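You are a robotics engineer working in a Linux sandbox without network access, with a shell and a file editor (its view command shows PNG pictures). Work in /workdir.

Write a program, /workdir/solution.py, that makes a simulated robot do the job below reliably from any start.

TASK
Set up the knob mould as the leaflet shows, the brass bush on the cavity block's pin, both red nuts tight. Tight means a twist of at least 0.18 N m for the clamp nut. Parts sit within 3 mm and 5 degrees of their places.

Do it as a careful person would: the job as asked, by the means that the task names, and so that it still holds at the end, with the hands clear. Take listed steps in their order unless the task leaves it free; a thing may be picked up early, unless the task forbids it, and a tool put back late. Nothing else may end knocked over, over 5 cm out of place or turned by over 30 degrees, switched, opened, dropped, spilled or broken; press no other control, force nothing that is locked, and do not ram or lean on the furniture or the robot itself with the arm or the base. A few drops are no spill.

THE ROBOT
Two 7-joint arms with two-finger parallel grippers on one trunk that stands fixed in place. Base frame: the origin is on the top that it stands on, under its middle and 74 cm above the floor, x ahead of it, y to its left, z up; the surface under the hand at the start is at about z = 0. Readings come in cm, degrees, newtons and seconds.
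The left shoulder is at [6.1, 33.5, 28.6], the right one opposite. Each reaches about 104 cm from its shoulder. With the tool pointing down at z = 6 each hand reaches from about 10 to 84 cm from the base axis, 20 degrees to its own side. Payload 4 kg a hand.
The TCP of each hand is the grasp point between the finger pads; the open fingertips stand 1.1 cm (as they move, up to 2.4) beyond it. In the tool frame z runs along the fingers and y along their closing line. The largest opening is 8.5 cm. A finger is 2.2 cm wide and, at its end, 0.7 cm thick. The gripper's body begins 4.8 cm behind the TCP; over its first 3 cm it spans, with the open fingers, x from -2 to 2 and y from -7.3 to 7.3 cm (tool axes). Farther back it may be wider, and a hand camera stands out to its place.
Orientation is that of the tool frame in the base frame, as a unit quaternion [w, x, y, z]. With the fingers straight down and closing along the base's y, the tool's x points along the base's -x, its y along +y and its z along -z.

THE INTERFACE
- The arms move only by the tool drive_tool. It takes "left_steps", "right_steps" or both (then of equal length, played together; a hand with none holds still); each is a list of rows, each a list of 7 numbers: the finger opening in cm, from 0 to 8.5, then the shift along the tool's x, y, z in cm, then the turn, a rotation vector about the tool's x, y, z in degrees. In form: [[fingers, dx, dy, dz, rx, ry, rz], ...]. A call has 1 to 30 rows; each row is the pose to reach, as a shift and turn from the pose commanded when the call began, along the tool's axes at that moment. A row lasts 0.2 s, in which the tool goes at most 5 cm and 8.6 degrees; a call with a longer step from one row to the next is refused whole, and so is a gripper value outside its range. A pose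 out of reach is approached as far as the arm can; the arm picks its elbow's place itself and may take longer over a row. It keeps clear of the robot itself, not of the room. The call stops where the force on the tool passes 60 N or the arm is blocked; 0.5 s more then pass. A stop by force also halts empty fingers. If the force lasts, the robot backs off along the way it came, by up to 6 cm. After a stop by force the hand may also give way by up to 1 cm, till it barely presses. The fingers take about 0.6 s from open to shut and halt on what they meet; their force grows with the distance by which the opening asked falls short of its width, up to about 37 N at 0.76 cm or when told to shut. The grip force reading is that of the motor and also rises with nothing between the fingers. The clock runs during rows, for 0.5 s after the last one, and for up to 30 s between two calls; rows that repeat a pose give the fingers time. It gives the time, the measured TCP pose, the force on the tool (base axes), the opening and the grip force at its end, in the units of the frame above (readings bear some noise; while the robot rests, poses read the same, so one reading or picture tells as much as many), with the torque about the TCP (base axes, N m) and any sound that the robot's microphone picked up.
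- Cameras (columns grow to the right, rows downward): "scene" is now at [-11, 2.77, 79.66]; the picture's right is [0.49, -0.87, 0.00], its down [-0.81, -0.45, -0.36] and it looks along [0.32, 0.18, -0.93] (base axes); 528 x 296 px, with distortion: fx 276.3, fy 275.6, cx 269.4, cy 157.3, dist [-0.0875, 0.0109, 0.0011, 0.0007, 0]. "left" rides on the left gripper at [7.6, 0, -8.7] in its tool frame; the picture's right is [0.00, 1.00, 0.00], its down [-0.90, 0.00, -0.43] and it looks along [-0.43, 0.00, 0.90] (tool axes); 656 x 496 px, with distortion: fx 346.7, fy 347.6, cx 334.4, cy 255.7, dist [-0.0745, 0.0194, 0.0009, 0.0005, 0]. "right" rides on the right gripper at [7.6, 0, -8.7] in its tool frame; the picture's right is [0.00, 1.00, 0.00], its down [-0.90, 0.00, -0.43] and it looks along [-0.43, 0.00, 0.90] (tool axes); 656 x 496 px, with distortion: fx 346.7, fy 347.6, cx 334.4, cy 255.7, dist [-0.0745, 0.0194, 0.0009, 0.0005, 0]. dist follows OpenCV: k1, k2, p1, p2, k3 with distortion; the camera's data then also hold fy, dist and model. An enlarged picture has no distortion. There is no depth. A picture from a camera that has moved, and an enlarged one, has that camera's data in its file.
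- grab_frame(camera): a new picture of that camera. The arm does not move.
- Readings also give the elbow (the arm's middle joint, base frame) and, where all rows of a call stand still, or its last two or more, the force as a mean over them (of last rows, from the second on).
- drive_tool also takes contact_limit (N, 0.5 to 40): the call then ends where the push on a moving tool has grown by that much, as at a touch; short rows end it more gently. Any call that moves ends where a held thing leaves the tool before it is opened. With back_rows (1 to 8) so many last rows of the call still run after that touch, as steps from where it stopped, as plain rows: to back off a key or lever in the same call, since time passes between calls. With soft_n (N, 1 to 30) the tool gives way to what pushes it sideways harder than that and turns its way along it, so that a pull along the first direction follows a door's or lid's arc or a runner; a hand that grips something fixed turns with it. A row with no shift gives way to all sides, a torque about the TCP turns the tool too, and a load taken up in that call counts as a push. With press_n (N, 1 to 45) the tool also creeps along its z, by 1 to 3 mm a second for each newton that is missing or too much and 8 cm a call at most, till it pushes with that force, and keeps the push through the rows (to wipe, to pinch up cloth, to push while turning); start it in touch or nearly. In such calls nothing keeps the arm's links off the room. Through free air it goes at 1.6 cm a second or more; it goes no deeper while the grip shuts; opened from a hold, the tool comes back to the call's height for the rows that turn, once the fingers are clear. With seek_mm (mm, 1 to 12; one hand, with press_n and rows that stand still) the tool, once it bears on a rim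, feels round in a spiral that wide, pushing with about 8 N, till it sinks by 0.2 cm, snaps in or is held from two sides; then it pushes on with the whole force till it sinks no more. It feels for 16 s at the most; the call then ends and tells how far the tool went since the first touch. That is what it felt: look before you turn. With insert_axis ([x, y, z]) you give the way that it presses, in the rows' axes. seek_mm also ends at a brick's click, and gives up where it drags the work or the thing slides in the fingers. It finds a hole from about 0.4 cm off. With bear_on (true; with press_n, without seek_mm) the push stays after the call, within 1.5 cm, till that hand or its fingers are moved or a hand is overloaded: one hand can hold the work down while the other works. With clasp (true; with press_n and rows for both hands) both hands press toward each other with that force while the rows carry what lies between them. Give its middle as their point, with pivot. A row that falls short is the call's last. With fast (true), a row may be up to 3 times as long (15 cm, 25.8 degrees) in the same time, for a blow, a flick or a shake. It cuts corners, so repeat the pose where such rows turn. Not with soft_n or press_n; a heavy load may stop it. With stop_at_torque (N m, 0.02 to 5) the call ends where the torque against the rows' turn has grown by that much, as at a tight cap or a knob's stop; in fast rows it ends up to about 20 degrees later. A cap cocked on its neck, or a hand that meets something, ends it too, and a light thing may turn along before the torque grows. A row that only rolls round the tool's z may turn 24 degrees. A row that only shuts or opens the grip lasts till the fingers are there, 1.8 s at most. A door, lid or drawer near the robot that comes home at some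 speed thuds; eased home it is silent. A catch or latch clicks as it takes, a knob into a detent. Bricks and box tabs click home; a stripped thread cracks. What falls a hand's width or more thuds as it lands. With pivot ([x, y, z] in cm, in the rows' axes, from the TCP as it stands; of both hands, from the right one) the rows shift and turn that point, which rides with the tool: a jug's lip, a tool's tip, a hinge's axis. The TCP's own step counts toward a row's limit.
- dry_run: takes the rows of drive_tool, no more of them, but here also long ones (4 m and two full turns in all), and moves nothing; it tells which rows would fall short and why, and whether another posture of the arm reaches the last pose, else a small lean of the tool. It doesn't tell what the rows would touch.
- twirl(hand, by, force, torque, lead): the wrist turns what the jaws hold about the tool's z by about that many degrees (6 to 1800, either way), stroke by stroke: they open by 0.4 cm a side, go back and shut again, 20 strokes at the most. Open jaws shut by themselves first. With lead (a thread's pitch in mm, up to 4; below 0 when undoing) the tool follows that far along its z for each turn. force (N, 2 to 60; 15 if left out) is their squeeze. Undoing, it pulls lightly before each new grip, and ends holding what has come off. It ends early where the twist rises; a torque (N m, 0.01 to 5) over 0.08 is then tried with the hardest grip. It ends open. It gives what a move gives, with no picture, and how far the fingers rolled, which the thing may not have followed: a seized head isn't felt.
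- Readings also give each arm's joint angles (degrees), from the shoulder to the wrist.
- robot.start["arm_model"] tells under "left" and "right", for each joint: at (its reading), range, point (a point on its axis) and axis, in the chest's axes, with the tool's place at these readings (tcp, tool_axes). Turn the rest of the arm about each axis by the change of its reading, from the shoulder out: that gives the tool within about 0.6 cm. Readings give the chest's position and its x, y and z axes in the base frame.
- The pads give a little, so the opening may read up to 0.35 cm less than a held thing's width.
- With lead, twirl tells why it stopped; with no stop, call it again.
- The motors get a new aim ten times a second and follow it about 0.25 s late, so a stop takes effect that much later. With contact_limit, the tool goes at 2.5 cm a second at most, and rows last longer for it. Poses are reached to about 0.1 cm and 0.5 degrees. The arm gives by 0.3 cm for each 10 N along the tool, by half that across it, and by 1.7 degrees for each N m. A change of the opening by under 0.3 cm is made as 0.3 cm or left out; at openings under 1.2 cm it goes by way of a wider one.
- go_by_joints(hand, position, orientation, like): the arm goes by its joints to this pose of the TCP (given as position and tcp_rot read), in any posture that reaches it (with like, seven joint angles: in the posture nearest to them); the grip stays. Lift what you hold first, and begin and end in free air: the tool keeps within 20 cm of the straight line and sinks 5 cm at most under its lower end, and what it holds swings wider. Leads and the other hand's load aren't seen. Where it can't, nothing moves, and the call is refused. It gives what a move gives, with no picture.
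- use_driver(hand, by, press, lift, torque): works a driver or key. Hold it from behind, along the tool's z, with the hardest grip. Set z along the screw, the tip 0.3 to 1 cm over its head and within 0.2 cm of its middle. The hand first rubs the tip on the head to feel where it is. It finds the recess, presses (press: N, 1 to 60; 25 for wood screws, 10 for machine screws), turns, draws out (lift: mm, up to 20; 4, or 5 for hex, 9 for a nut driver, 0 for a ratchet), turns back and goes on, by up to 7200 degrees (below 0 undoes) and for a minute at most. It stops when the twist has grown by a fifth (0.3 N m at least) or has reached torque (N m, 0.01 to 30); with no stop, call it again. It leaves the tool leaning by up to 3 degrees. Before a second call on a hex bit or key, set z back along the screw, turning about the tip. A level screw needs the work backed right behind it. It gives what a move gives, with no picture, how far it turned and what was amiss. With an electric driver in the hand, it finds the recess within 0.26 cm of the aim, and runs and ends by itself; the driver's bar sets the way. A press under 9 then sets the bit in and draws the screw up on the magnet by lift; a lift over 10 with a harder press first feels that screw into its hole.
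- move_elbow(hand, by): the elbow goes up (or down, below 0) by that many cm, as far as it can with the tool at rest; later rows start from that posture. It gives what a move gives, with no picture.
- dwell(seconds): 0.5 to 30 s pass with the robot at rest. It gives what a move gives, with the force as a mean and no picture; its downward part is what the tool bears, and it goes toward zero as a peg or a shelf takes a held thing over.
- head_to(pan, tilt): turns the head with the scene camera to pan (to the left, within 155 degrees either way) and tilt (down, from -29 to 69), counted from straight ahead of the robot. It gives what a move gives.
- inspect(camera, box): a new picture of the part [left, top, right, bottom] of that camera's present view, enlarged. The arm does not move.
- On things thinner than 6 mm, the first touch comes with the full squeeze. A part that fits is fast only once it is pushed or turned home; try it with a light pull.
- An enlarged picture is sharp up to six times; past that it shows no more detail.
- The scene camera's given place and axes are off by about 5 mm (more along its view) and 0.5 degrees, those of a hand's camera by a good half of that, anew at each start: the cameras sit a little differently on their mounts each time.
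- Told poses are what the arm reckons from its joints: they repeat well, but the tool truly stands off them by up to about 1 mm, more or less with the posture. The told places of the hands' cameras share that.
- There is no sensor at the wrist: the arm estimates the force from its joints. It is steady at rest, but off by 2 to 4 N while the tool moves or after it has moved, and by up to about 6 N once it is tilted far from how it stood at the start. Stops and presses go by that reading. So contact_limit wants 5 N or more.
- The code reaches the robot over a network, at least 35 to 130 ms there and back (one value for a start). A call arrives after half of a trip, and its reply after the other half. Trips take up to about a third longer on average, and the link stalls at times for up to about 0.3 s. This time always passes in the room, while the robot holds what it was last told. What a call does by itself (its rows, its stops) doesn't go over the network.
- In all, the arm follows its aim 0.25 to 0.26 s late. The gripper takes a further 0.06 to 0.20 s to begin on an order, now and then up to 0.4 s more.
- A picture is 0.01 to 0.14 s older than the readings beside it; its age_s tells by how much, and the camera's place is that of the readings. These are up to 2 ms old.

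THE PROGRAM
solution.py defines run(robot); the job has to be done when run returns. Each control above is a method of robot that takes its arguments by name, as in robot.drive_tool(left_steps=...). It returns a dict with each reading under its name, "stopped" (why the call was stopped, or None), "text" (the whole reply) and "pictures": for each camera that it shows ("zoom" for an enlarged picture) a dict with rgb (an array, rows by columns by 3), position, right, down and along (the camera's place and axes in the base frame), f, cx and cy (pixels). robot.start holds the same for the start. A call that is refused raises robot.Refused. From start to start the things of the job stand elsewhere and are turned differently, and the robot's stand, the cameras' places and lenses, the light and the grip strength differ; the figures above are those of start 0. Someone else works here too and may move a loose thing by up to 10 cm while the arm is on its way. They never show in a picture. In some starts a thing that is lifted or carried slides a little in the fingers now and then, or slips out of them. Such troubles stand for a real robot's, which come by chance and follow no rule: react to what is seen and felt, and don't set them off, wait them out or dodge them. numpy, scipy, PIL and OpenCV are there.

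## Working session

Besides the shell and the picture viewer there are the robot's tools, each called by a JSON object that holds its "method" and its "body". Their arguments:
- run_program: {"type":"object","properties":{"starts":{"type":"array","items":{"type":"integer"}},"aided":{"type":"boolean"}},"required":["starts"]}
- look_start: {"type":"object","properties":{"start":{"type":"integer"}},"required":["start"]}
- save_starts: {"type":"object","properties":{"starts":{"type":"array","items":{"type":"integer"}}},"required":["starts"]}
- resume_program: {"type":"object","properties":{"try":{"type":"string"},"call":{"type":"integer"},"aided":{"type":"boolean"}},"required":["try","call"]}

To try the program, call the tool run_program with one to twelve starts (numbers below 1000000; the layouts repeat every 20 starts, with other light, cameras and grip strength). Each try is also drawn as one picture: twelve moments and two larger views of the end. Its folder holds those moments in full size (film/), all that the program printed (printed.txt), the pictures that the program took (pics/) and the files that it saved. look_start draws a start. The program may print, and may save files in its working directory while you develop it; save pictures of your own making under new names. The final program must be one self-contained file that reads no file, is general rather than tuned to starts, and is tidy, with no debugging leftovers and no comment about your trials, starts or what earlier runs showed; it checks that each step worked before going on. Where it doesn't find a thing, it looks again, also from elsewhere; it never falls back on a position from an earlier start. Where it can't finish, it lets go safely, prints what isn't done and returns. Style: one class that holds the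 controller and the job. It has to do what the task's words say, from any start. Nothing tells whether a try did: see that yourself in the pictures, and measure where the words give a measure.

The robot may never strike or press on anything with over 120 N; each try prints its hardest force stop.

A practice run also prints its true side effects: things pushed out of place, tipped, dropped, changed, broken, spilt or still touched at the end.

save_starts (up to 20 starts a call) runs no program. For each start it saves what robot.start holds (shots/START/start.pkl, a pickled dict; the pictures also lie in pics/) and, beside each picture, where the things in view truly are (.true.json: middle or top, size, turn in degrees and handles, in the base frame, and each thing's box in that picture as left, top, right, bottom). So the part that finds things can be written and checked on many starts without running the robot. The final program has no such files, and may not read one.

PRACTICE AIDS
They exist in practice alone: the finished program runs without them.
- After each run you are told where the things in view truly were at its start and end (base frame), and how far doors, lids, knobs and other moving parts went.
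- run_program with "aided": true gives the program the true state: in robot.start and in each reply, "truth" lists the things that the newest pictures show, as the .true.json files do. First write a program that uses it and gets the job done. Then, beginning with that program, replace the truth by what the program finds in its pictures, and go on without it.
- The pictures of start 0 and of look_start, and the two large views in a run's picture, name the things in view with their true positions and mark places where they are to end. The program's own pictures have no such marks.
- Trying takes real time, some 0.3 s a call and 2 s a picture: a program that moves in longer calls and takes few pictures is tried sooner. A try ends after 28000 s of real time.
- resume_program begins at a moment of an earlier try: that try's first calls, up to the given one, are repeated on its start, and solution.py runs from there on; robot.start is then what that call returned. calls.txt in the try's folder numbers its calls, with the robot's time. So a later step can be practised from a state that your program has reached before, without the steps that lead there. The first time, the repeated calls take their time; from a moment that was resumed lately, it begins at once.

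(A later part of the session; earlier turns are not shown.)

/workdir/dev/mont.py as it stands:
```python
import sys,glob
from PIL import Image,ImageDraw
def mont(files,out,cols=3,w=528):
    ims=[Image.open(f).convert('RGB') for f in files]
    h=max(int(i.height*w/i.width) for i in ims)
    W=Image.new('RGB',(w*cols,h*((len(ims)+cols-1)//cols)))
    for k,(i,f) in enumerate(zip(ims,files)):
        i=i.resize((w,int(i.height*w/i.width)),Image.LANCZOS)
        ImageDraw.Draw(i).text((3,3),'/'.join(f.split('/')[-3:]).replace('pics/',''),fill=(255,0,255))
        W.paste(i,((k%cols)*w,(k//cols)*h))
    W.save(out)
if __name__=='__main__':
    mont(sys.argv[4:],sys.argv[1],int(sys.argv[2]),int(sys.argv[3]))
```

View /workdir/m0.png

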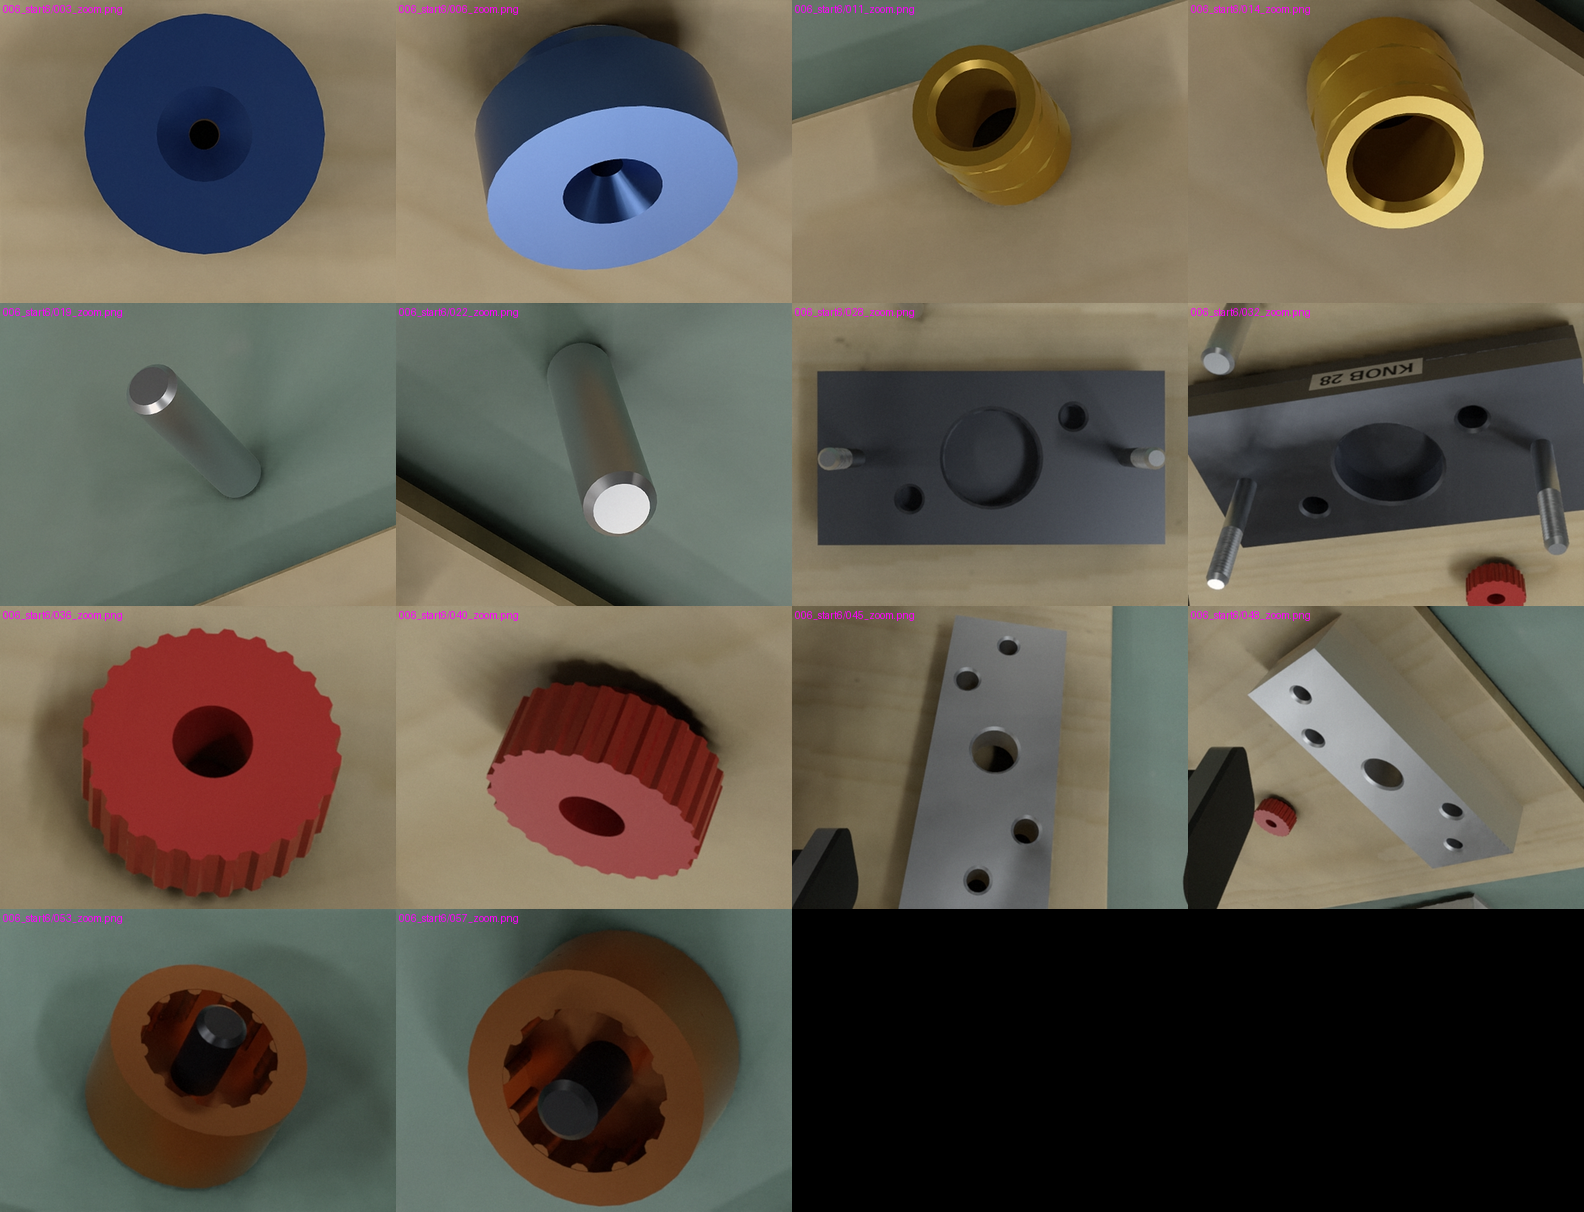

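View /workdir/runs/006_start6/film.png

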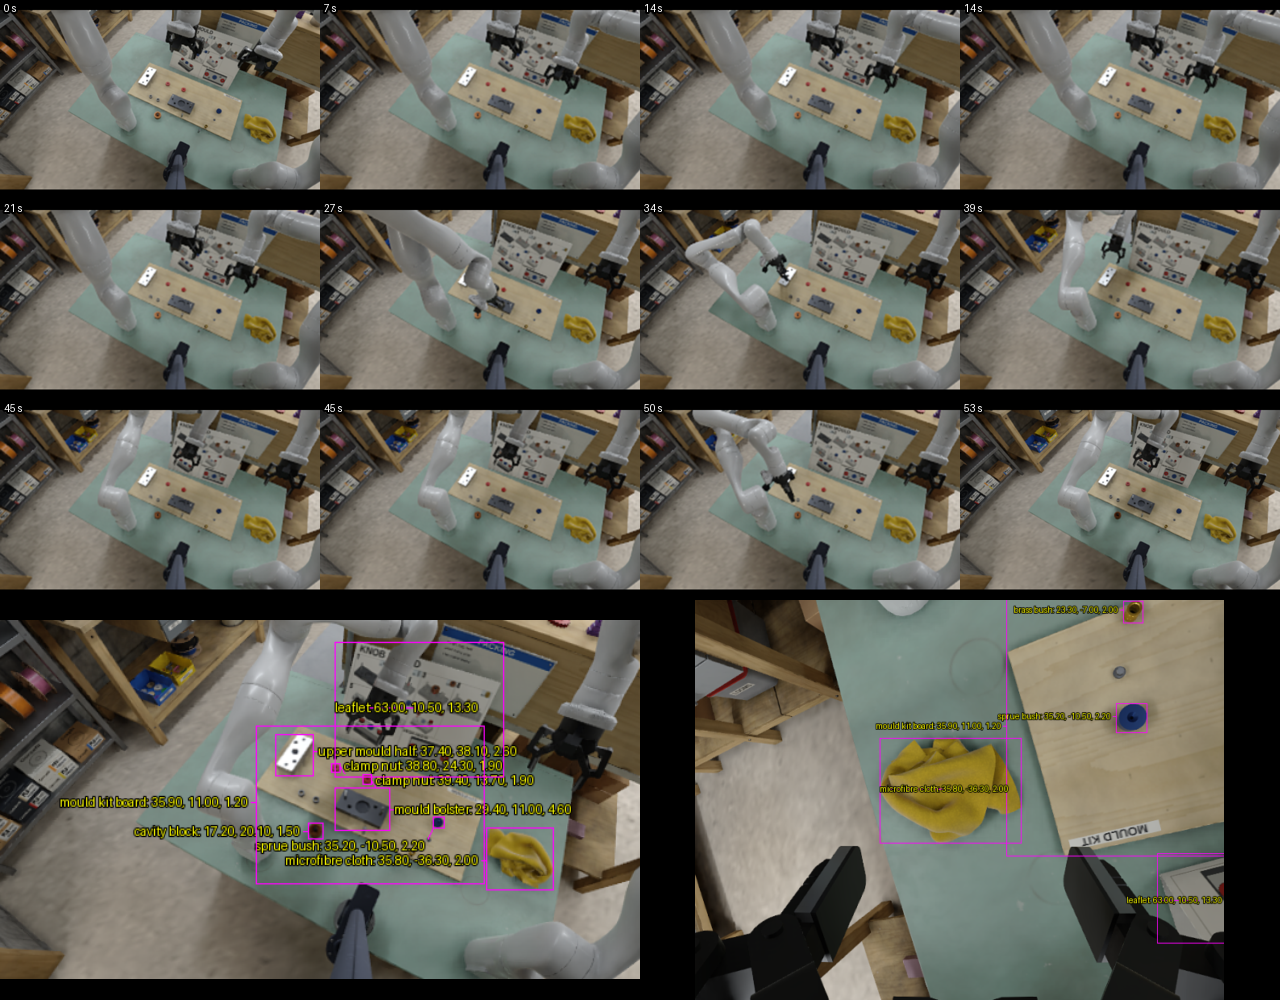

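```bash
cd /workdir; cat > dev/lib0.py <<'EOF'
import numpy as np, json, math
from scipy.spatial.transform import Rotation as Rot
def qR(q): return Rot.from_quat([q[1],q[2],q[3],q[0]]).as_matrix()
def Rz(a): return Rot.from_euler('z',a,degrees=True).as_matrix()
def down(yaw,lean=0):
    return Rz(yaw)@np.diag([-1.,1,-1])@Rot.from_euler('y',lean,degrees=True).as_matrix()
def proj(p,P):
    d=np.array(P)-p['position']
    x,y=(d@p['right'])/(d@p['along']),(d@p['down'])/(d@p['along'])
    if 'dist' in p:
        k1,k2,p1,p2,k3=p['dist']; r=x*x+y*y; s=1+k1*r+k2*r*r
        x,y=x*s+2*p1*x*y+p2*(r+2*x*x), y*s+p1*(r+2*y*y)+2*p2*x*y
    return p['cx']+p['f']*x,p['cy']+p.get('fy',p['f'])*y
CAM=np.array([7.6,0,-8.7]); AL=np.array([-0.43,0,0.9]); AL/=np.linalg.norm(AL)
class Ctl:
    def __init__(s,robot):
        s.r=robot; s.last=dict(robot.start)
        s.g={h:min(8.5,robot.start.get(h+'_gripper_width',8.5)) for h in ('left','right')}
    def pose(s,h): return np.array(s.last[h+'_position']),qR(s.last[h+'_tcp_rot'])
    def note(s,r):
        s.last.update(r); return r
    def rows(s,h,p,R,step=4.0):
        p0,R0=s.pose(h); p=np.array(p,float); R=R0 if R is None else R
        d=R0.T@(p-p0); rv=np.degrees(Rot.from_matrix(R0.T@R).as_rotvec())
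        n=max(1,int(np.ceil(max(np.linalg.norm(d)/step,np.linalg.norm(rv)/8))))
        return [[float(x) for x in (s.g[h],*(d*i/n),*(rv*i/n))] for i in range(1,n+1)]
    def move(s,h,p,R=None,g=None,step=4.0,fine=False,**kw):
        if g is not None: s.g[h]=g
        R=s.pose(h)[1] if R is None else R
        r=s.note(s.r.drive_tool(**{h+'_steps':s.rows(h,p,R,step)},**kw))
        e=s.pose(h)[0]-p
        if np.linalg.norm(e)>0.5 and not kw: raise RuntimeError('short %s\n%s'%(e,r['text']))
        if fine:
            r=s.note(s.r.drive_tool(**{h+'_steps':s.rows(h,p,R,step)*2}))
        return r
    def grip(s,h,g):
        s.g[h]=g
        return s.note(s.r.drive_tool(**{h+'_steps':[[g,0,0,0,0,0,0]]}))
    def rel(s,h,rows,**kw):
        return s.note(s.r.drive_tool(**{h+'_steps':[[s.g[h],*map(float,w)] for w in rows]},**kw))
    def st(s,h,tag=''):
        L=s.last
        extra=[l for l in L['text'].split('\n') if not l.startswith(('t:','left','right','chest','head'))]
        print(tag,'t',L['t'],L[h+'_position'],'F',L[h+'_ft_force'],'T',L[h+'_torque'],'w',L[h+'_gripper_width'],L[h+'_grasp_force'],L['stopped'],extra)
    def zoom(s,h,P,half):
        p,R=s.pose(h); c=p+R@CAM
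        pic=dict(position=c,right=R[:,1],along=R@AL,down=np.cross(R@AL,R[:,1]),f=347,cx=330,cy=250)
        u,v=proj(pic,P); k=half*347/((np.array(P)-c)@pic['along'])
        return s.r.inspect(camera=h,box=[int(b) for b in (max(0,u-k*1.32),max(0,v-k),min(655,u+k*1.32),min(495,v+k))])
EOF
cat dev/lib0.py > solution.py; cat >> solution.py <<'EOF'
def run(robot):
    c=Ctl(robot)
    c.move('left',[30,40,30],down(0))
    c.move('right',[30,-15,25],down(0))
    h='right'
    for P,yaw in (([12,0,3],0),([8.9,-16.8,3],0),([12,0,3],-120),([10,10,3],-120),([30,30,3],-90)):
        r=robot.dry_run(right_steps=[c.rows(h,[P[0],P[1],15],down(yaw),100)[-1],c.rows(h,P,down(yaw),100)[-1]])
        print(P,yaw,r)
    # mast
    c.move(h,[28,-8,25],down(-120))
    c.move(h,[22,-3,25],down(-180,-15))
    print(c.last['text'])
    robot.grab_frame(camera=h)
    c.move(h,[14,-10,25],down(-120,-5))
    c.move(h,[10,-8,25],down(-230+0,0)) if 0 else None
    robot.grab_frame(camera=h)
    c.move('left',[25,25,35],down(90))
    c.move('left',[25,25,35],down(150,-20)) if 0 else None
    robot.grab_frame(camera='left')
    c.move(h,[30,-3,20],down(-90))
    for g in (8.5,4,1.0):
        c.grip(h,g); c.st(h); robot.grab_frame(camera=h)
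    c.move(h,[33,-2,6],down(-90),fine=True)
    for g in (0,1.5,4,5.6,7.2,8.5):
        c.grip(h,g); c.st(h,'g')
        c.rel(h,[[0,0,4.5,0,0,0]],contact_limit=6); c.st(h,'touch')
        c.note(robot.dwell(seconds=0.5)); c.st(h,'dwell')
        c.move(h,[33,-2,6],down(-90))
EOF
```

```text
(no output)
```

{"method": "run_program", "body": {"starts": [6]}}

```text
start 6: the program ran to its end; ended at 56 s after 47 calls; force stops 0; side effects: none; picture: runs/007_start6/film.png
truly, at the start (base frame, cm): mould bolster middle [29.4, 11.0, 4.6], turned -90.0 degrees; guide pin middle [19.0, -4.5, 2.0], turned 24.0 degrees; guide pin middle [22.7, 7.5, 3.2], turned -48.0 degrees; cavity block middle [17.2, 20.1, 1.5], turned 49.0 degrees; brass bush middle [23.3, -7.0, 2.0], turned -142.0 degrees; upper mould half middle [37.4, 38.1, 2.6], turned 180.0 degrees; sprue bush middle [35.2, -10.5, 2.2], turned 135.0 degrees; clamp nut middle [38.8, 24.3, 1.9], turned -156.0 degrees; clamp nut middle [39.4, 13.7, 1.9], turned 98.0 degrees; mould kit board middle [35.9, 11.0, 1.2], turned -90.0 degrees; leaflet middle [63.3, 9.4, 13.3], turned -91.0 degrees; microfibre cloth middle [35.8, -36.3, 2.0], its own corners [[34.7, -34.8, 0.1], [30.3, -43.2, 0.1], [43.0, -37.7, 0.1], [42.3, -26.0, 0.1]], 22% lying open
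truly, at the end (base frame, cm): mould bolster middle [29.4, 11.0, 4.6], turned -90.0 degrees; guide pin middle [19.0, -4.5, 2.0], turned 24.0 degrees; guide pin middle [22.7, 7.5, 3.2], turned -48.0 degrees; cavity block middle [17.2, 20.1, 1.5], turned 49.0 degrees; brass bush middle [23.3, -7.0, 2.0], turned -142.0 degrees; upper mould half middle [37.4, 38.1, 2.6], turned 180.0 degrees; sprue bush middle [35.2, -10.5, 2.2], turned 135.0 degrees; clamp nut middle [38.8, 24.3, 1.9], turned -156.0 degrees; clamp nut middle [39.4, 13.7, 1.9], turned 98.0 degrees; mould kit board middle [35.9, 11.0, 1.2], turned -90.0 degrees; leaflet middle [63.3, 9.4, 13.3], turned -91.0 degrees; microfibre cloth middle [35.8, -36.3, 2.0], its own corners [[34.7, -34.8, 0.1], [30.3, -43.2, 0.1], [43.0, -37.7, 0.1], [42.3, -26.0, 0.1]], 22% lying open
 the tool got"]
dwell t 33.5 [33.02, -2.02, 3.62] F [0.1, 0.5, 0.2] T [0.14, -0.19, 0.16] w 1.49 0.1 None []
g t 35.6 [32.92, -2.0, 6.02] F [-0.2, 0.4, 0.4] T [0.13, -0.12, -0.08] w 4.01 0.0 None []
touch t 37.6 [32.93, -2.0, 3.46] F [-0.4, 2.2, 2.5] T [-0.18, -0.24, -0.02] w 4.01 0.0 stopped in row 1 (right hand): the force on the tool changed by as much as was asked; the commanded pose now lies on the row's line, as far along as the tool got ["stopped in row 1 (right hand): the force on the tool changed by as much as was asked; the commanded pose now lies on the row's line, as far along as the tool got"]
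dwell t 38.7 [32.96, -2.0, 3.46] F [-0.3, 2.3, 1.7] T [-0.17, -0.23, -0.01] w 4.01 0.1 None []
g t 40.6 [33.01, -1.95, 6.02] F [-0.6, 1.9, -0.3] T [-0.12, -0.22, -0.05] w 5.59 0.1 None []
touch t 42.8 [32.99, -2.0, 3.19] F [-1.1, 0.9, 1.4] T [-0.04, -0.32, 0.03] w 5.59 0.0 stopped in row 1 (right hand): the force on the tool changed by as much as was asked; the commanded pose now lies on the row's line, as far along as the tool got ["stopped in row 1 (right hand): the force on the tool changed by as much as was asked; the commanded pose now lies on the row's line, as far along as the tool got"]
dwell t 43.8 [33.02, -1.99, 3.19] F [-0.9, 1.0, 1.1] T [-0.04, -0.31, 0.03] w 5.59 0.4 None []
g t 46.0 [32.95, -1.96, 5.97] F [-0.1, 1.5, -0.1] T [-0.05, -0.04, -0.07] w 7.2 0.1 None []
touch t 48.2 [32.88, -2.05, 2.78] F [0.6, 0.7, 1.5] T [0.02, 0.08, 0.12] w 7.2 0.7 stopped in row 1 (right hand): the force on the tool changed by as much as was asked; the commanded pose now lies on the row's line, as far along as the tool got ["stopped in row 1 (right hand): the force on the tool changed by as much as was asked; the commanded pose now lies on the row's line, as far along as the tool got"]
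dwell t 49.3 [32.92, -2.04, 2.78] F [0.7, 0.8, 1.2] T [0.0, 0.06, 0.13] w 7.2 0.6 None []
g t 51.8 [33.04, -1.94, 5.85] F [0.3, 1.2, -0.3] T [0.0, -0.07, -0.03] w 8.47 0.1 None []
touch t 54.2 [32.99, -1.95, 2.3] F [-0.8, 0.5, 2.8] T [-0.07, -0.2, 0.08] w 8.52 0.0 stopped in row 1 (right hand): the force on the tool changed by as much as was asked; the commanded pose now lies on the row's line, as far along as the tool got ["stopped in row 1 (right hand): the force on the tool changed by as much as was asked; the commanded pose now lies on the row's line, as far along as the tool got"]
dwell t 55.3 [33.01, -1.95, 2.3] F [-0.7, 0.4, 2.2] T [-0.07, -0.22, 0.1] w 8.47 0.3 None []
```

```bash
cd /workdir; cut -c1-700 runs/007_start6/printed.txt | head -5;  grep -E '^(g|touch|dwell) ' runs/007_start6/printed.txt | cut -c1-110; python3 dev/mont.py m0.png 3 528 $(ls runs/007_start6/pics/*.png | tail -6)
```

```text
[12, 0, 3] 0 {'stopped': None, 'text': 'every row is in reach', 'every row is in reach': '', 'pictures': {}}
[8.9, -16.8, 3] 0 {'stopped': None, 'text': 'right hand would fall short: row 2 (row 2: joint 4 at its end (1 is at the shoulder); short by 11.1 cm and 0.0 degrees; no clear posture reaches the last pose from here; it does with the tool turned by [-15.0, 0.0, 0.0] degrees about the base axes)', 'right hand would fall short': 'row 2 (row 2: joint 4 at its end (1 is at the shoulder); short by 11.1 cm and 0.0 degrees; no clear posture reaches the last pose from here; it does with the tool turned by [-15.0, 0.0, 0.0] degrees about the base axes)', 'pictures': {}}
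[12, 0, 3] -120 {'stopped': None, 'text': 'every row is in reach', 'every row is in reach': '', 'pictures': {}}
[10, 10, 3] -120 {'stopped': None, 'text': 'every row is in reach', 'every row is in reach': '', 'pictures': {}}
[30, 30, 3] -90 {'stopped': None, 'text': 'right hand would fall short: row 1, 2 (row 1: the arm would meet the other arm; short by 1.2 cm and 2.0 degrees; no clear posture reaches the last pose from here; it does with the tool turned by [11.0, 11.0, 0.0] degrees about the base axes)', 'right hand would fall short': 'row 1, 2 (row 1: the arm would meet the other arm; short by 1.2 cm and 2.0 degrees; no clear posture reaches the last pose from here; it does with the tool turned by [11.0, 11.0, 0.0] degrees about the base axes)', 'pictures': {}}
g t 25.7 [33.04, -1.98, 6.02] F [0.0, 1.9, 1.5] T [-0.11, -0.18, -0.06] w 0.0 28.3 None []
touch t 27.6 [33.02, -1.97, 3.62] F [-1.8, 1.9, 1.8] T [-0.08, -0.4, -0.03] w 0.0 27.9 stopped in row 1 (right
dwell t 28.7 [33.05, -1.99, 3.62] F [-1.5, 1.7, 1.2] T [-0.07, -0.4, -0.03] w 0.0 27.9 None []
g t 30.5 [32.98, -2.0, 6.03] F [-0.1, 0.6, 0.3] T [0.0, -0.14, -0.22] w 1.49 0.1 None []
touch t 32.4 [33.01, -2.03, 3.62] F [0.0, 0.3, 0.9] T [0.13, -0.2, 0.16] w 1.49 0.5 stopped in row 1 (right ha
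dwell t 33.5 [33.02, -2.02, 3.62] F [0.1, 0.5, 0.2] T [0.14, -0.19, 0.16] w 1.49 0.1 None []
g t 35.6 [32.92, -2.0, 6.02] F [-0.2, 0.4, 0.4] T [0.13, -0.12, -0.08] w 4.01 0.0 None []
touch t 37.6 [32.93, -2.0, 3.46] F [-0.4, 2.2, 2.5] T [-0.18, -0.24, -0.02] w 4.01 0.0 stopped in row 1 (right
dwell t 38.7 [32.96, -2.0, 3.46] F [-0.3, 2.3, 1.7] T [-0.17, -0.23, -0.01] w 4.01 0.1 None []
g t 40.6 [33.01, -1.95, 6.02] F [-0.6, 1.9, -0.3] T [-0.12, -0.22, -0.05] w 5.59 0.1 None []
touch t 42.8 [32.99, -2.0, 3.19] F [-1.1, 0.9, 1.4] T [-0.04, -0.32, 0.03] w 5.59 0.0 stopped in row 1 (right 
dwell t 43.8 [33.02, -1.99, 3.19] F [-0.9, 1.0, 1.1] T [-0.04, -0.31, 0.03] w 5.59 0.4 None []
g t 46.0 [32.95, -1.96, 5.97] F [-0.1, 1.5, -0.1] T [-0.05, -0.04, -0.07] w 7.2 0.1 None []
touch t 48.2 [32.88, -2.05, 2.78] F [0.6, 0.7, 1.5] T [0.02, 0.08, 0.12] w 7.2 0.7 stopped in row 1 (right han
dwell t 49.3 [32.92, -2.04, 2.78] F [0.7, 0.8, 1.2] T [0.0, 0.06, 0.13] w 7.2 0.6 None []
g t 51.8 [33.04, -1.94, 5.85] F [0.3, 1.2, -0.3] T [0.0, -0.07, -0.03] w 8.47 0.1 None []
touch t 54.2 [32.99, -1.95, 2.3] F [-0.8, 0.5, 2.8] T [-0.07, -0.2, 0.08] w 8.52 0.0 stopped in row 1 (right h
dwell t 55.3 [33.01, -1.95, 2.3] F [-0.7, 0.4, 2.2] T [-0.07, -0.22, 0.1] w 8.47 0.3 None []
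```

View /workdir/m0.png

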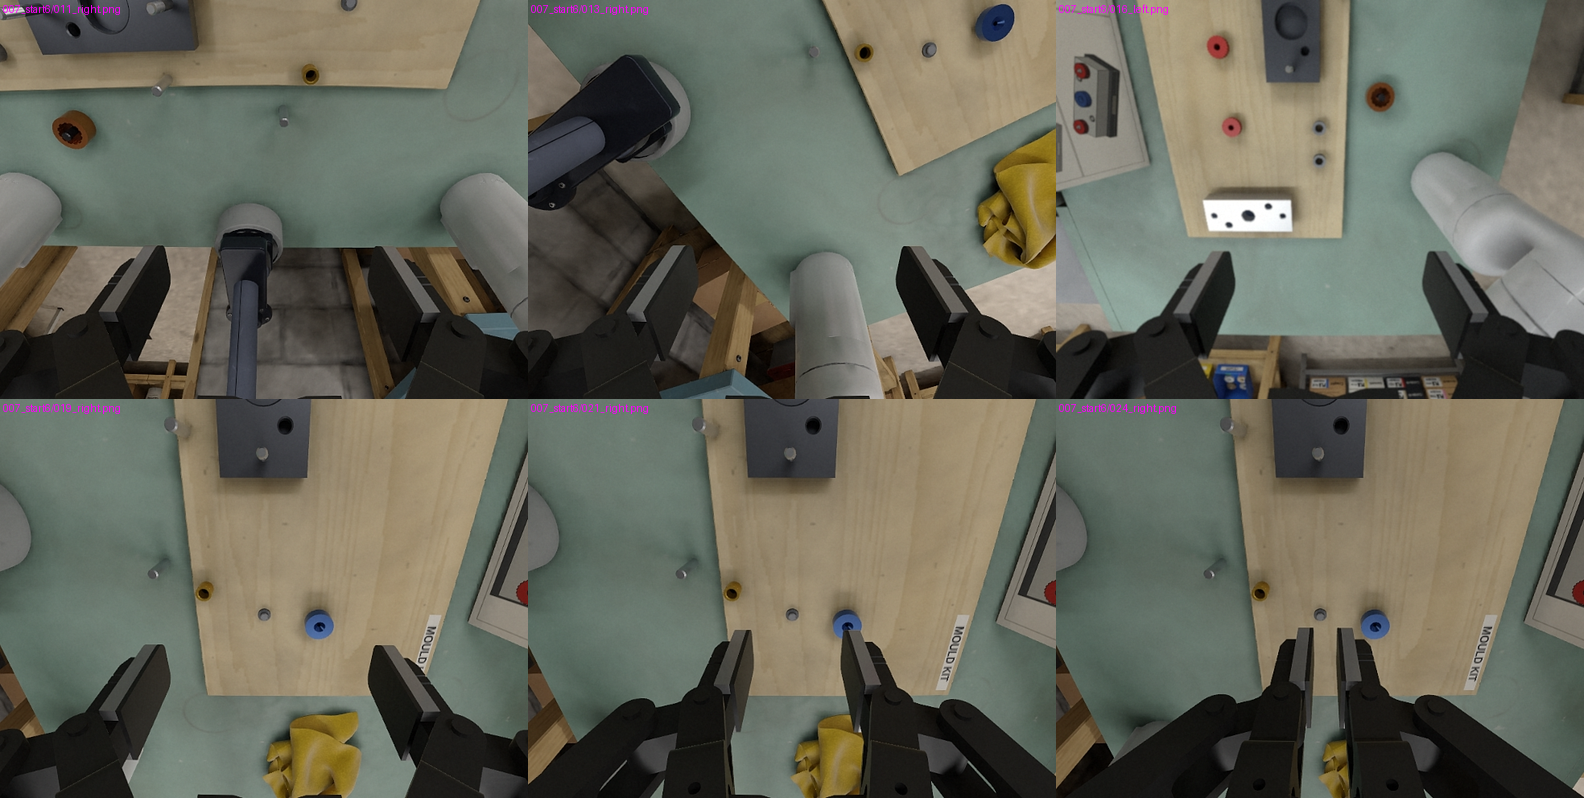

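```bash
cd /workdir; cat > dev/lib1.py <<'EOF'
import numpy as np, json, math, pickle
from scipy.spatial.transform import Rotation
DOWN=np.diag([-1.,1,-1])
def rot(v): return Rotation.from_rotvec(np.asarray(v,float),degrees=True).as_matrix()
def rotvec(R): return Rotation.from_matrix(R).as_rotvec(degrees=True)
def frame(p=(0,0,0),R=np.eye(3)):
    T=np.eye(4); T[:3,:3]=R; T[:3,3]=p; return T
def inv(T): return frame(-T[:3,:3].T@T[:3,3],T[:3,:3].T)
def wrap(a): return (a+180)%360-180
def heading(v): return math.degrees(math.atan2(v[1],v[0]))
def swing(a,b):
    c=np.cross(a,b); s=np.linalg.norm(c)
    return c/s*math.degrees(math.atan2(s,np.dot(a,b))) if s>1e-9 else np.zeros(3)
def down(az,lean=0):
    "az: heading of the camera side (tool x)"
    return rot([0,0,az+180])@DOWN@rot([0,lean,0])
SH={'left':np.array([6.1,33.5,28.6]),'right':np.array([6.1,-33.5,28.6])}
SIDE={'left':1,'right':-1}
def split(h,T):
    sw=swing([0,0,-1],T[:3,2]); az=heading(rot(sw).T@T[:3,0])
    w=T[:3,3]-30.95*T[:3,2]-SH[h]
    return sw,az,heading(w),np.linalg.norm(w)
def reach(h,T):
    sw,az,b,d=split(h,T)
    return 27.5<d<68 and abs(wrap(az-b))<160
class Ctl:
    def __init__(s,robot):
        s.r=robot; s.last=dict(robot.start); s.log=[]; s.truth={}
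        s.g={h:min(8.5,robot.start.get(h+'_gripper_width',8.5)) for h in SH}
    def init_cams(s):
        s.lens={k:{a:b for a,b in p.items() if a!='rgb'} for k,p in s.r.start['pictures'].items()}
        s.mount={h:inv(s.pose(h))@s.camT(s.lens[h]) for h in SH}
    def camT(s,p): return frame(p['position'],np.array([p['right'],p['down'],p['along']]).T)
    def pose(s,h):
        q=s.last[h+'_tcp_rot']
        return frame(s.last[h+'_position'],Rotation.from_quat([*q[1:],q[0]]).as_matrix())
    def note(s,r):
        s.last.update(r); return r
    def path(s,h,A,B,step=4.0):
        sw0,az0,b0,_=split(h,A); sw1,az1,b1,_=split(h,B)
        j7=-SIDE[h]*s.last[h+'_joint angles'][6]
        psi0=j7+wrap(az0-b0-j7); turn=wrap(az1-b1)-psi0+b1-b0
        if abs(wrap(turn))<20 and abs(psi0+wrap(turn)-b1+b0)<185: turn=wrap(turn)
        a,b=A[:3,3]-SH[h],B[:3,3]-SH[h]
        r0,r1,h0,h1=np.hypot(*a[:2]),np.hypot(*b[:2]),np.radians(heading(a)),np.radians(heading(b))
        L=np.linalg.norm([r1-r0,max(r0,r1)*(h1-h0),b[2]-a[2]])
        n=max(1,math.ceil(max(L/step,(abs(turn)+np.linalg.norm(sw1-sw0))/8.2)))
        out=[]
        for k in np.arange(1,n+1)/n:
            r,hh=r0+k*(r1-r0),h0+k*(h1-h0)
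            out.append(frame(SH[h]+[r*np.cos(hh),r*np.sin(hh),a[2]+k*(b[2]-a[2])],rot(sw0+k*(sw1-sw0))@down(az0+k*turn)))
        return out
    def rows(s,h,poses,A):
        return [[float(x) for x in (s.g[h],*D[:3,3],*rotvec(D[:3,:3]))] for D in (inv(A)@T for T in poses)]
    def move(s,h,T,step=4.0,fine=0,**kw):
        P=s.path(h,s.pose(h),T,step); A=s.pose(h)
        for i in range(0,len(P),20):
            r=s.note(s.r.drive_tool(**{h+'_steps':s.rows(h,P[i:i+20],A)},**kw))
            A=P[min(i+19,len(P)-1)]
            e=s.pose(h)[:3,3]-A[:3,3]
            if r['stopped']: return r
            if np.linalg.norm(e)>0.5 and not kw: raise RuntimeError('short %s\n%s'%(e,r['text']))
        for _ in range(fine):
            r=s.note(s.r.drive_tool(**{h+'_steps':s.rows(h,[T],s.pose(h))}))
        return r
    def err(s,h,T):
        D=inv(T)@s.pose(h); return np.r_[D[:3,3],rotvec(D[:3,:3])].round(2)
    def ok(s,h,T):
        P=s.path(h,s.pose(h),T); P=P[::-3][::-1]
        if len(P)>7: pass
        t=s.r.dry_run(**{h+'_steps':s.rows(h,P,s.pose(h))})['text']
        if 'every row' not in t: print('dry',h,T[:3,3].round(1),round(split(h,T)[1]),t[:160])
        return 'every row' in t
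    def grip(s,h,g):
        s.g[h]=g
        return s.note(s.r.drive_tool(**{h+'_steps':[[g,0,0,0,0,0,0]]}))
    def rel(s,h,rows,**kw):
        return s.note(s.r.drive_tool(**{h+'_steps':[[s.g[h],*map(float,w)] for w in rows]},**kw))
    def st(s,h,tag=''):
        L=s.last
        extra=[l[:230] for l in L['text'].split('\n') if not l.startswith(('t:','left','right','chest','head'))]
        print(tag,'t',L['t'],L[h+'_position'],'F',L[h+'_ft_force'],'T',L[h+'_torque'],'w',L[h+'_gripper_width'],L[h+'_grasp_force'],extra)
    def shot(s,cam,box,tag):
        r=s.r.inspect(camera=cam,box=[int(b) for b in box])
        for t in r.get('truth',[]):
            if 'size' in t: s.truth[(t['name'],tuple(t['centre']))]=t
        s.log.append(dict(tag=tag,cam=cam,tool=s.pose(cam) if cam in SH else None,w=s.last.get(cam+'_gripper_width'),truth=r.get('truth')))
        return r
    def zoom(s,h,P,half,tag=''):
        C=s.pose(h)@s.mount[h]; q=(inv(C)@[*P,1])[:3]; L=s.lens[h]
        x=q[:2]/q[2]; x=x*(1+L['dist'][0]*x@x); u,v=x*L['f']+[L['cx'],L['cy']]; k=max(41,half*L['f']/q[2])
        return s.shot(h,(max(0,u-k*1.32),max(0,v-k),min(655,u+k*1.32),min(495,v+k)),tag)
    def park(s,h):
        T=s.pose(h)
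        if T[2,3]<20:
            T[2,3]=20; s.move(h,T)
        s.move(h,frame([34,SIDE[h]*46,33],down(-SIDE[h]*90)))
    def save(s):
        pickle.dump(dict(log=s.log,truth=list(s.truth.values()),mount=s.mount,lens=s.lens),open('index.pkl','wb'))
EOF
cat dev/lib1.py > solution.py; cat >> solution.py <<'EOF'
def run(robot):
    c=Ctl(robot); c.init_cams()
    for h in SH:
        T=c.pose(h); T[2,3]=max(T[2,3],33); T[0,3]=min(T[0,3],42); c.move(h,T)
    for h in SH: c.park(h); print(h,c.last[h+'_joint angles'],c.last[h+'_elbow'])
    robot.head_to(pan=0,tilt=66)
    c.shot('scene',(0,0,528,296),'whole')
    for v in (85,138,191):
        for u in (115,213,311):
            c.shot('scene',(u,v,u+105,v+59),'tile')
    things=[t for t in c.truth.values() if t['name'] not in('leaflet','mould kit board') and 'printed' not in t['name']]
    try:
      for h in ('right','left'):
        B=np.array([t for t in things if t['name']=='mould bolster'][0]['centre'])
        b=heading(B-SH[h])
        for psi,lean,z,off in ((-135,0,17,0),(-45,0,17,0),(45,0,17,0),(135,0,17,0),(90,22,16,0),(-90,-18,16,0)):
            R=down(b-SIDE[h]*psi,lean); T=frame(B-R[:,2]*(z-4),R)
            if reach(h,T) and c.ok(h,T):
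                c.move(h,T); c.zoom(h,B,8.3,'cal')
        for t in things:
            P=np.array(t['centre'])
            if t['name']=='mould bolster' or min(SH,key=lambda a:abs(np.hypot(*(P-SH[a])[:2])-42))!=h: continue
            b=heading(P-SH[h])
            for psi in np.random.permutation([-120,-60,0,60,120]):
                T=frame([P[0],P[1],13],down(b+psi))
                if P[0]+9*T[0,0]<50 and reach(h,T) and c.ok(h,T):
                    c.move(h,T); e=c.err(h,T); c.note(robot.drive_tool(**{h+'_steps':c.rows(h,[T],c.pose(h))}))
                    print(t['name'],h,psi,e,c.err(h,T),c.last[h+'_joint angles'],c.last[h+'_elbow'][2])
                    c.zoom(h,P+np.random.normal(size=3)*[.3,.3,0],8.3 if 'upper' in t['name'] else 3.2,t['name']); break
        c.park(h)
    finally:
        c.save()
EOF
```

```text
(no output)
```

{"method": "run_program", "body": {"starts": [14], "aided": true}}

```text
start 14: the program ran to its end; ended at 107 s after 91 calls; force stops 0; side effects: none; picture: runs/008_start14/film.png
truly, at the start (base frame, cm): mould bolster middle [11.2, 2.1, 4.3], turned 84.0 degrees; cavity block middle [17.2, -16.7, 2.7], turned -29.0 degrees; brass bush middle [8.9, -16.8, 0.8], turned 30.0 degrees; upper mould half middle [27.0, 15.8, 2.6], turned -119.0 degrees; sprue bush middle [27.0, -22.8, 2.2], turned 134.0 degrees; clamp nut middle [36.2, 9.9, 1.9], turned -27.0 degrees; clamp nut middle [32.5, -9.9, 1.9], turned 68.0 degrees; leaflet middle [52.3, -5.3, 13.3], turned -89.0 degrees; microfibre cloth middle [25.8, -46.3, 2.0], its own corners [[24.7, -44.8, 0.1], [20.3, -53.2, 0.1], [33.1, -47.6, 0.1], [32.3, -35.9, 0.1]], 22% lying open; mould kit board middle [25.9, 1.0, 1.2], turned -90.0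 degrees
truly, at the end (base frame, cm): mould bolster middle [11.2, 2.1, 4.3], turned 84.0 degrees; cavity block middle [17.2, -16.7, 2.7], turned -29.0 degrees; upper mould half middle [27.0, 15.8, 2.6], turned -119.0 degrees; sprue bush middle [27.0, -22.8, 2.2], turned 134.0 degrees; clamp nut middle [36.2, 9.9, 1.9], turned -27.0 degrees; clamp nut middle [32.5, -9.9, 1.9], turned 68.0 degrees; microfibre cloth middle [25.8, -46.3, 2.0], its own corners [[24.7, -44.8, 0.1], [20.3, -53.2, 0.1], [33.1, -47.6, 0.1], [32.3, -35.9, 0.1]], 22% lying open
left [-15.8, -0.2, 9.6, 102.5, -0.1, 77.5, 115.4] [5.79, 33.49, 70.68]
right [3.0, -0.8, 28.1, 103.0, 0.2, 77.5, 115.2] [5.79, -33.6, 70.7]
upper mould half right -60 [-0.03 -0.03  0.1  -0.2  -0.47 -0.2 ] [ 0.01  0.   -0.03 -0.13  0.22 -0.2 ] [93.0, 46.1, 47.7, 84.6, -35.7, 65.2, -31.7] 57.4
clamp nut right 0 [-0.17 -0.07  0.07  0.43  0.16  0.11] [ 0.04  0.04  0.03 -0.44  0.2   0.21] [73.3, 24.2, 42.6, 120.3, -23.2, 43.5, 25.4] 66.79
guide pin right -60 [-0.05 -0.09  0.04  0.04 -0.46 -0.08] [ 0.01  0.05 -0.09  0.    0.   -0.19] [106.7, 29.8, 51.6, 115.6, -31.0, 49.1, -27.1] 64.79
guide pin right 60 [ 0.    0.1   0.09 -0.42 -0.24  0.03] [-0.09 -0.01  0.    0.33 -0.09  0.03] [95.8, 34.5, 10.8, 93.8, -7.8, 52.7, 67.0] 63.2
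cavity block left 120 [-0.1   0.    0.08 -0.15  0.07  0.27] [ 0.04 -0.02 -0.06 -0.21 -0.08 -0.09] [108.9, 46.7, 56.4, 90.1, -41.6, 66.1, -85.9] 57.1
brass bush left 0 [-0.02 -0.05 -0.03 -0.15 -0.33  0.11] [-0.02  0.03  0.03 -0.25  0.24 -0.05] [100.8, 36.8, 23.0, 91.6, -17.0, 54.8, 14.7] 62.11
sprue bush left 120 [-0.07  0.03 -0.05  0.16  0.2  -0.2 ] [ 0.06  0.04 -0.07 -0.31 -0.15  0.06] [92.9, 54.9, 53.0, 68.8, -42.7, 75.1, -92.8] 52.32
clamp nut left 0 [-0.07 -0.06 -0.11 -0.11  0.04  0.33] [ 0.05  0.06  0.02 -0.04 -0.11  0.08] [56.6, 24.8, 25.9, 114.5, -15.2, 44.1, 16.5] 66.72
```

```bash
cd /workdir; sed -i "s/print(t\['name'\],h,psi,e,.*/pass/; s/; print(h,c.last\[h+'_joint angles'\],c.last\[h+'_elbow'\])//; s/c.move(h,T); e=c.err(h,T); c.note(robot.drive_tool.*/c.move(h,T)/" solution.py; tail -12 solution.py; ls runs/008_start14 | head
```

```text
            P=np.array(t['centre'])
            if t['name']=='mould bolster' or min(SH,key=lambda a:abs(np.hypot(*(P-SH[a])[:2])-42))!=h: continue
            b=heading(P-SH[h])
            for psi in np.random.permutation([-120,-60,0,60,120]):
                T=frame([P[0],P[1],13],down(b+psi))
                if P[0]+9*T[0,0]<50 and reach(h,T) and c.ok(h,T):
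                    c.move(h,T)
                    pass
                    c.zoom(h,P+np.random.normal(size=3)*[.3,.3,0],8.3 if 'upper' in t['name'] else 3.2,t['name']); break
        c.park(h)
    finally:
        c.save()
calls.txt
film
film.png
index.pkl
pics
printed.txt
solution.py
```

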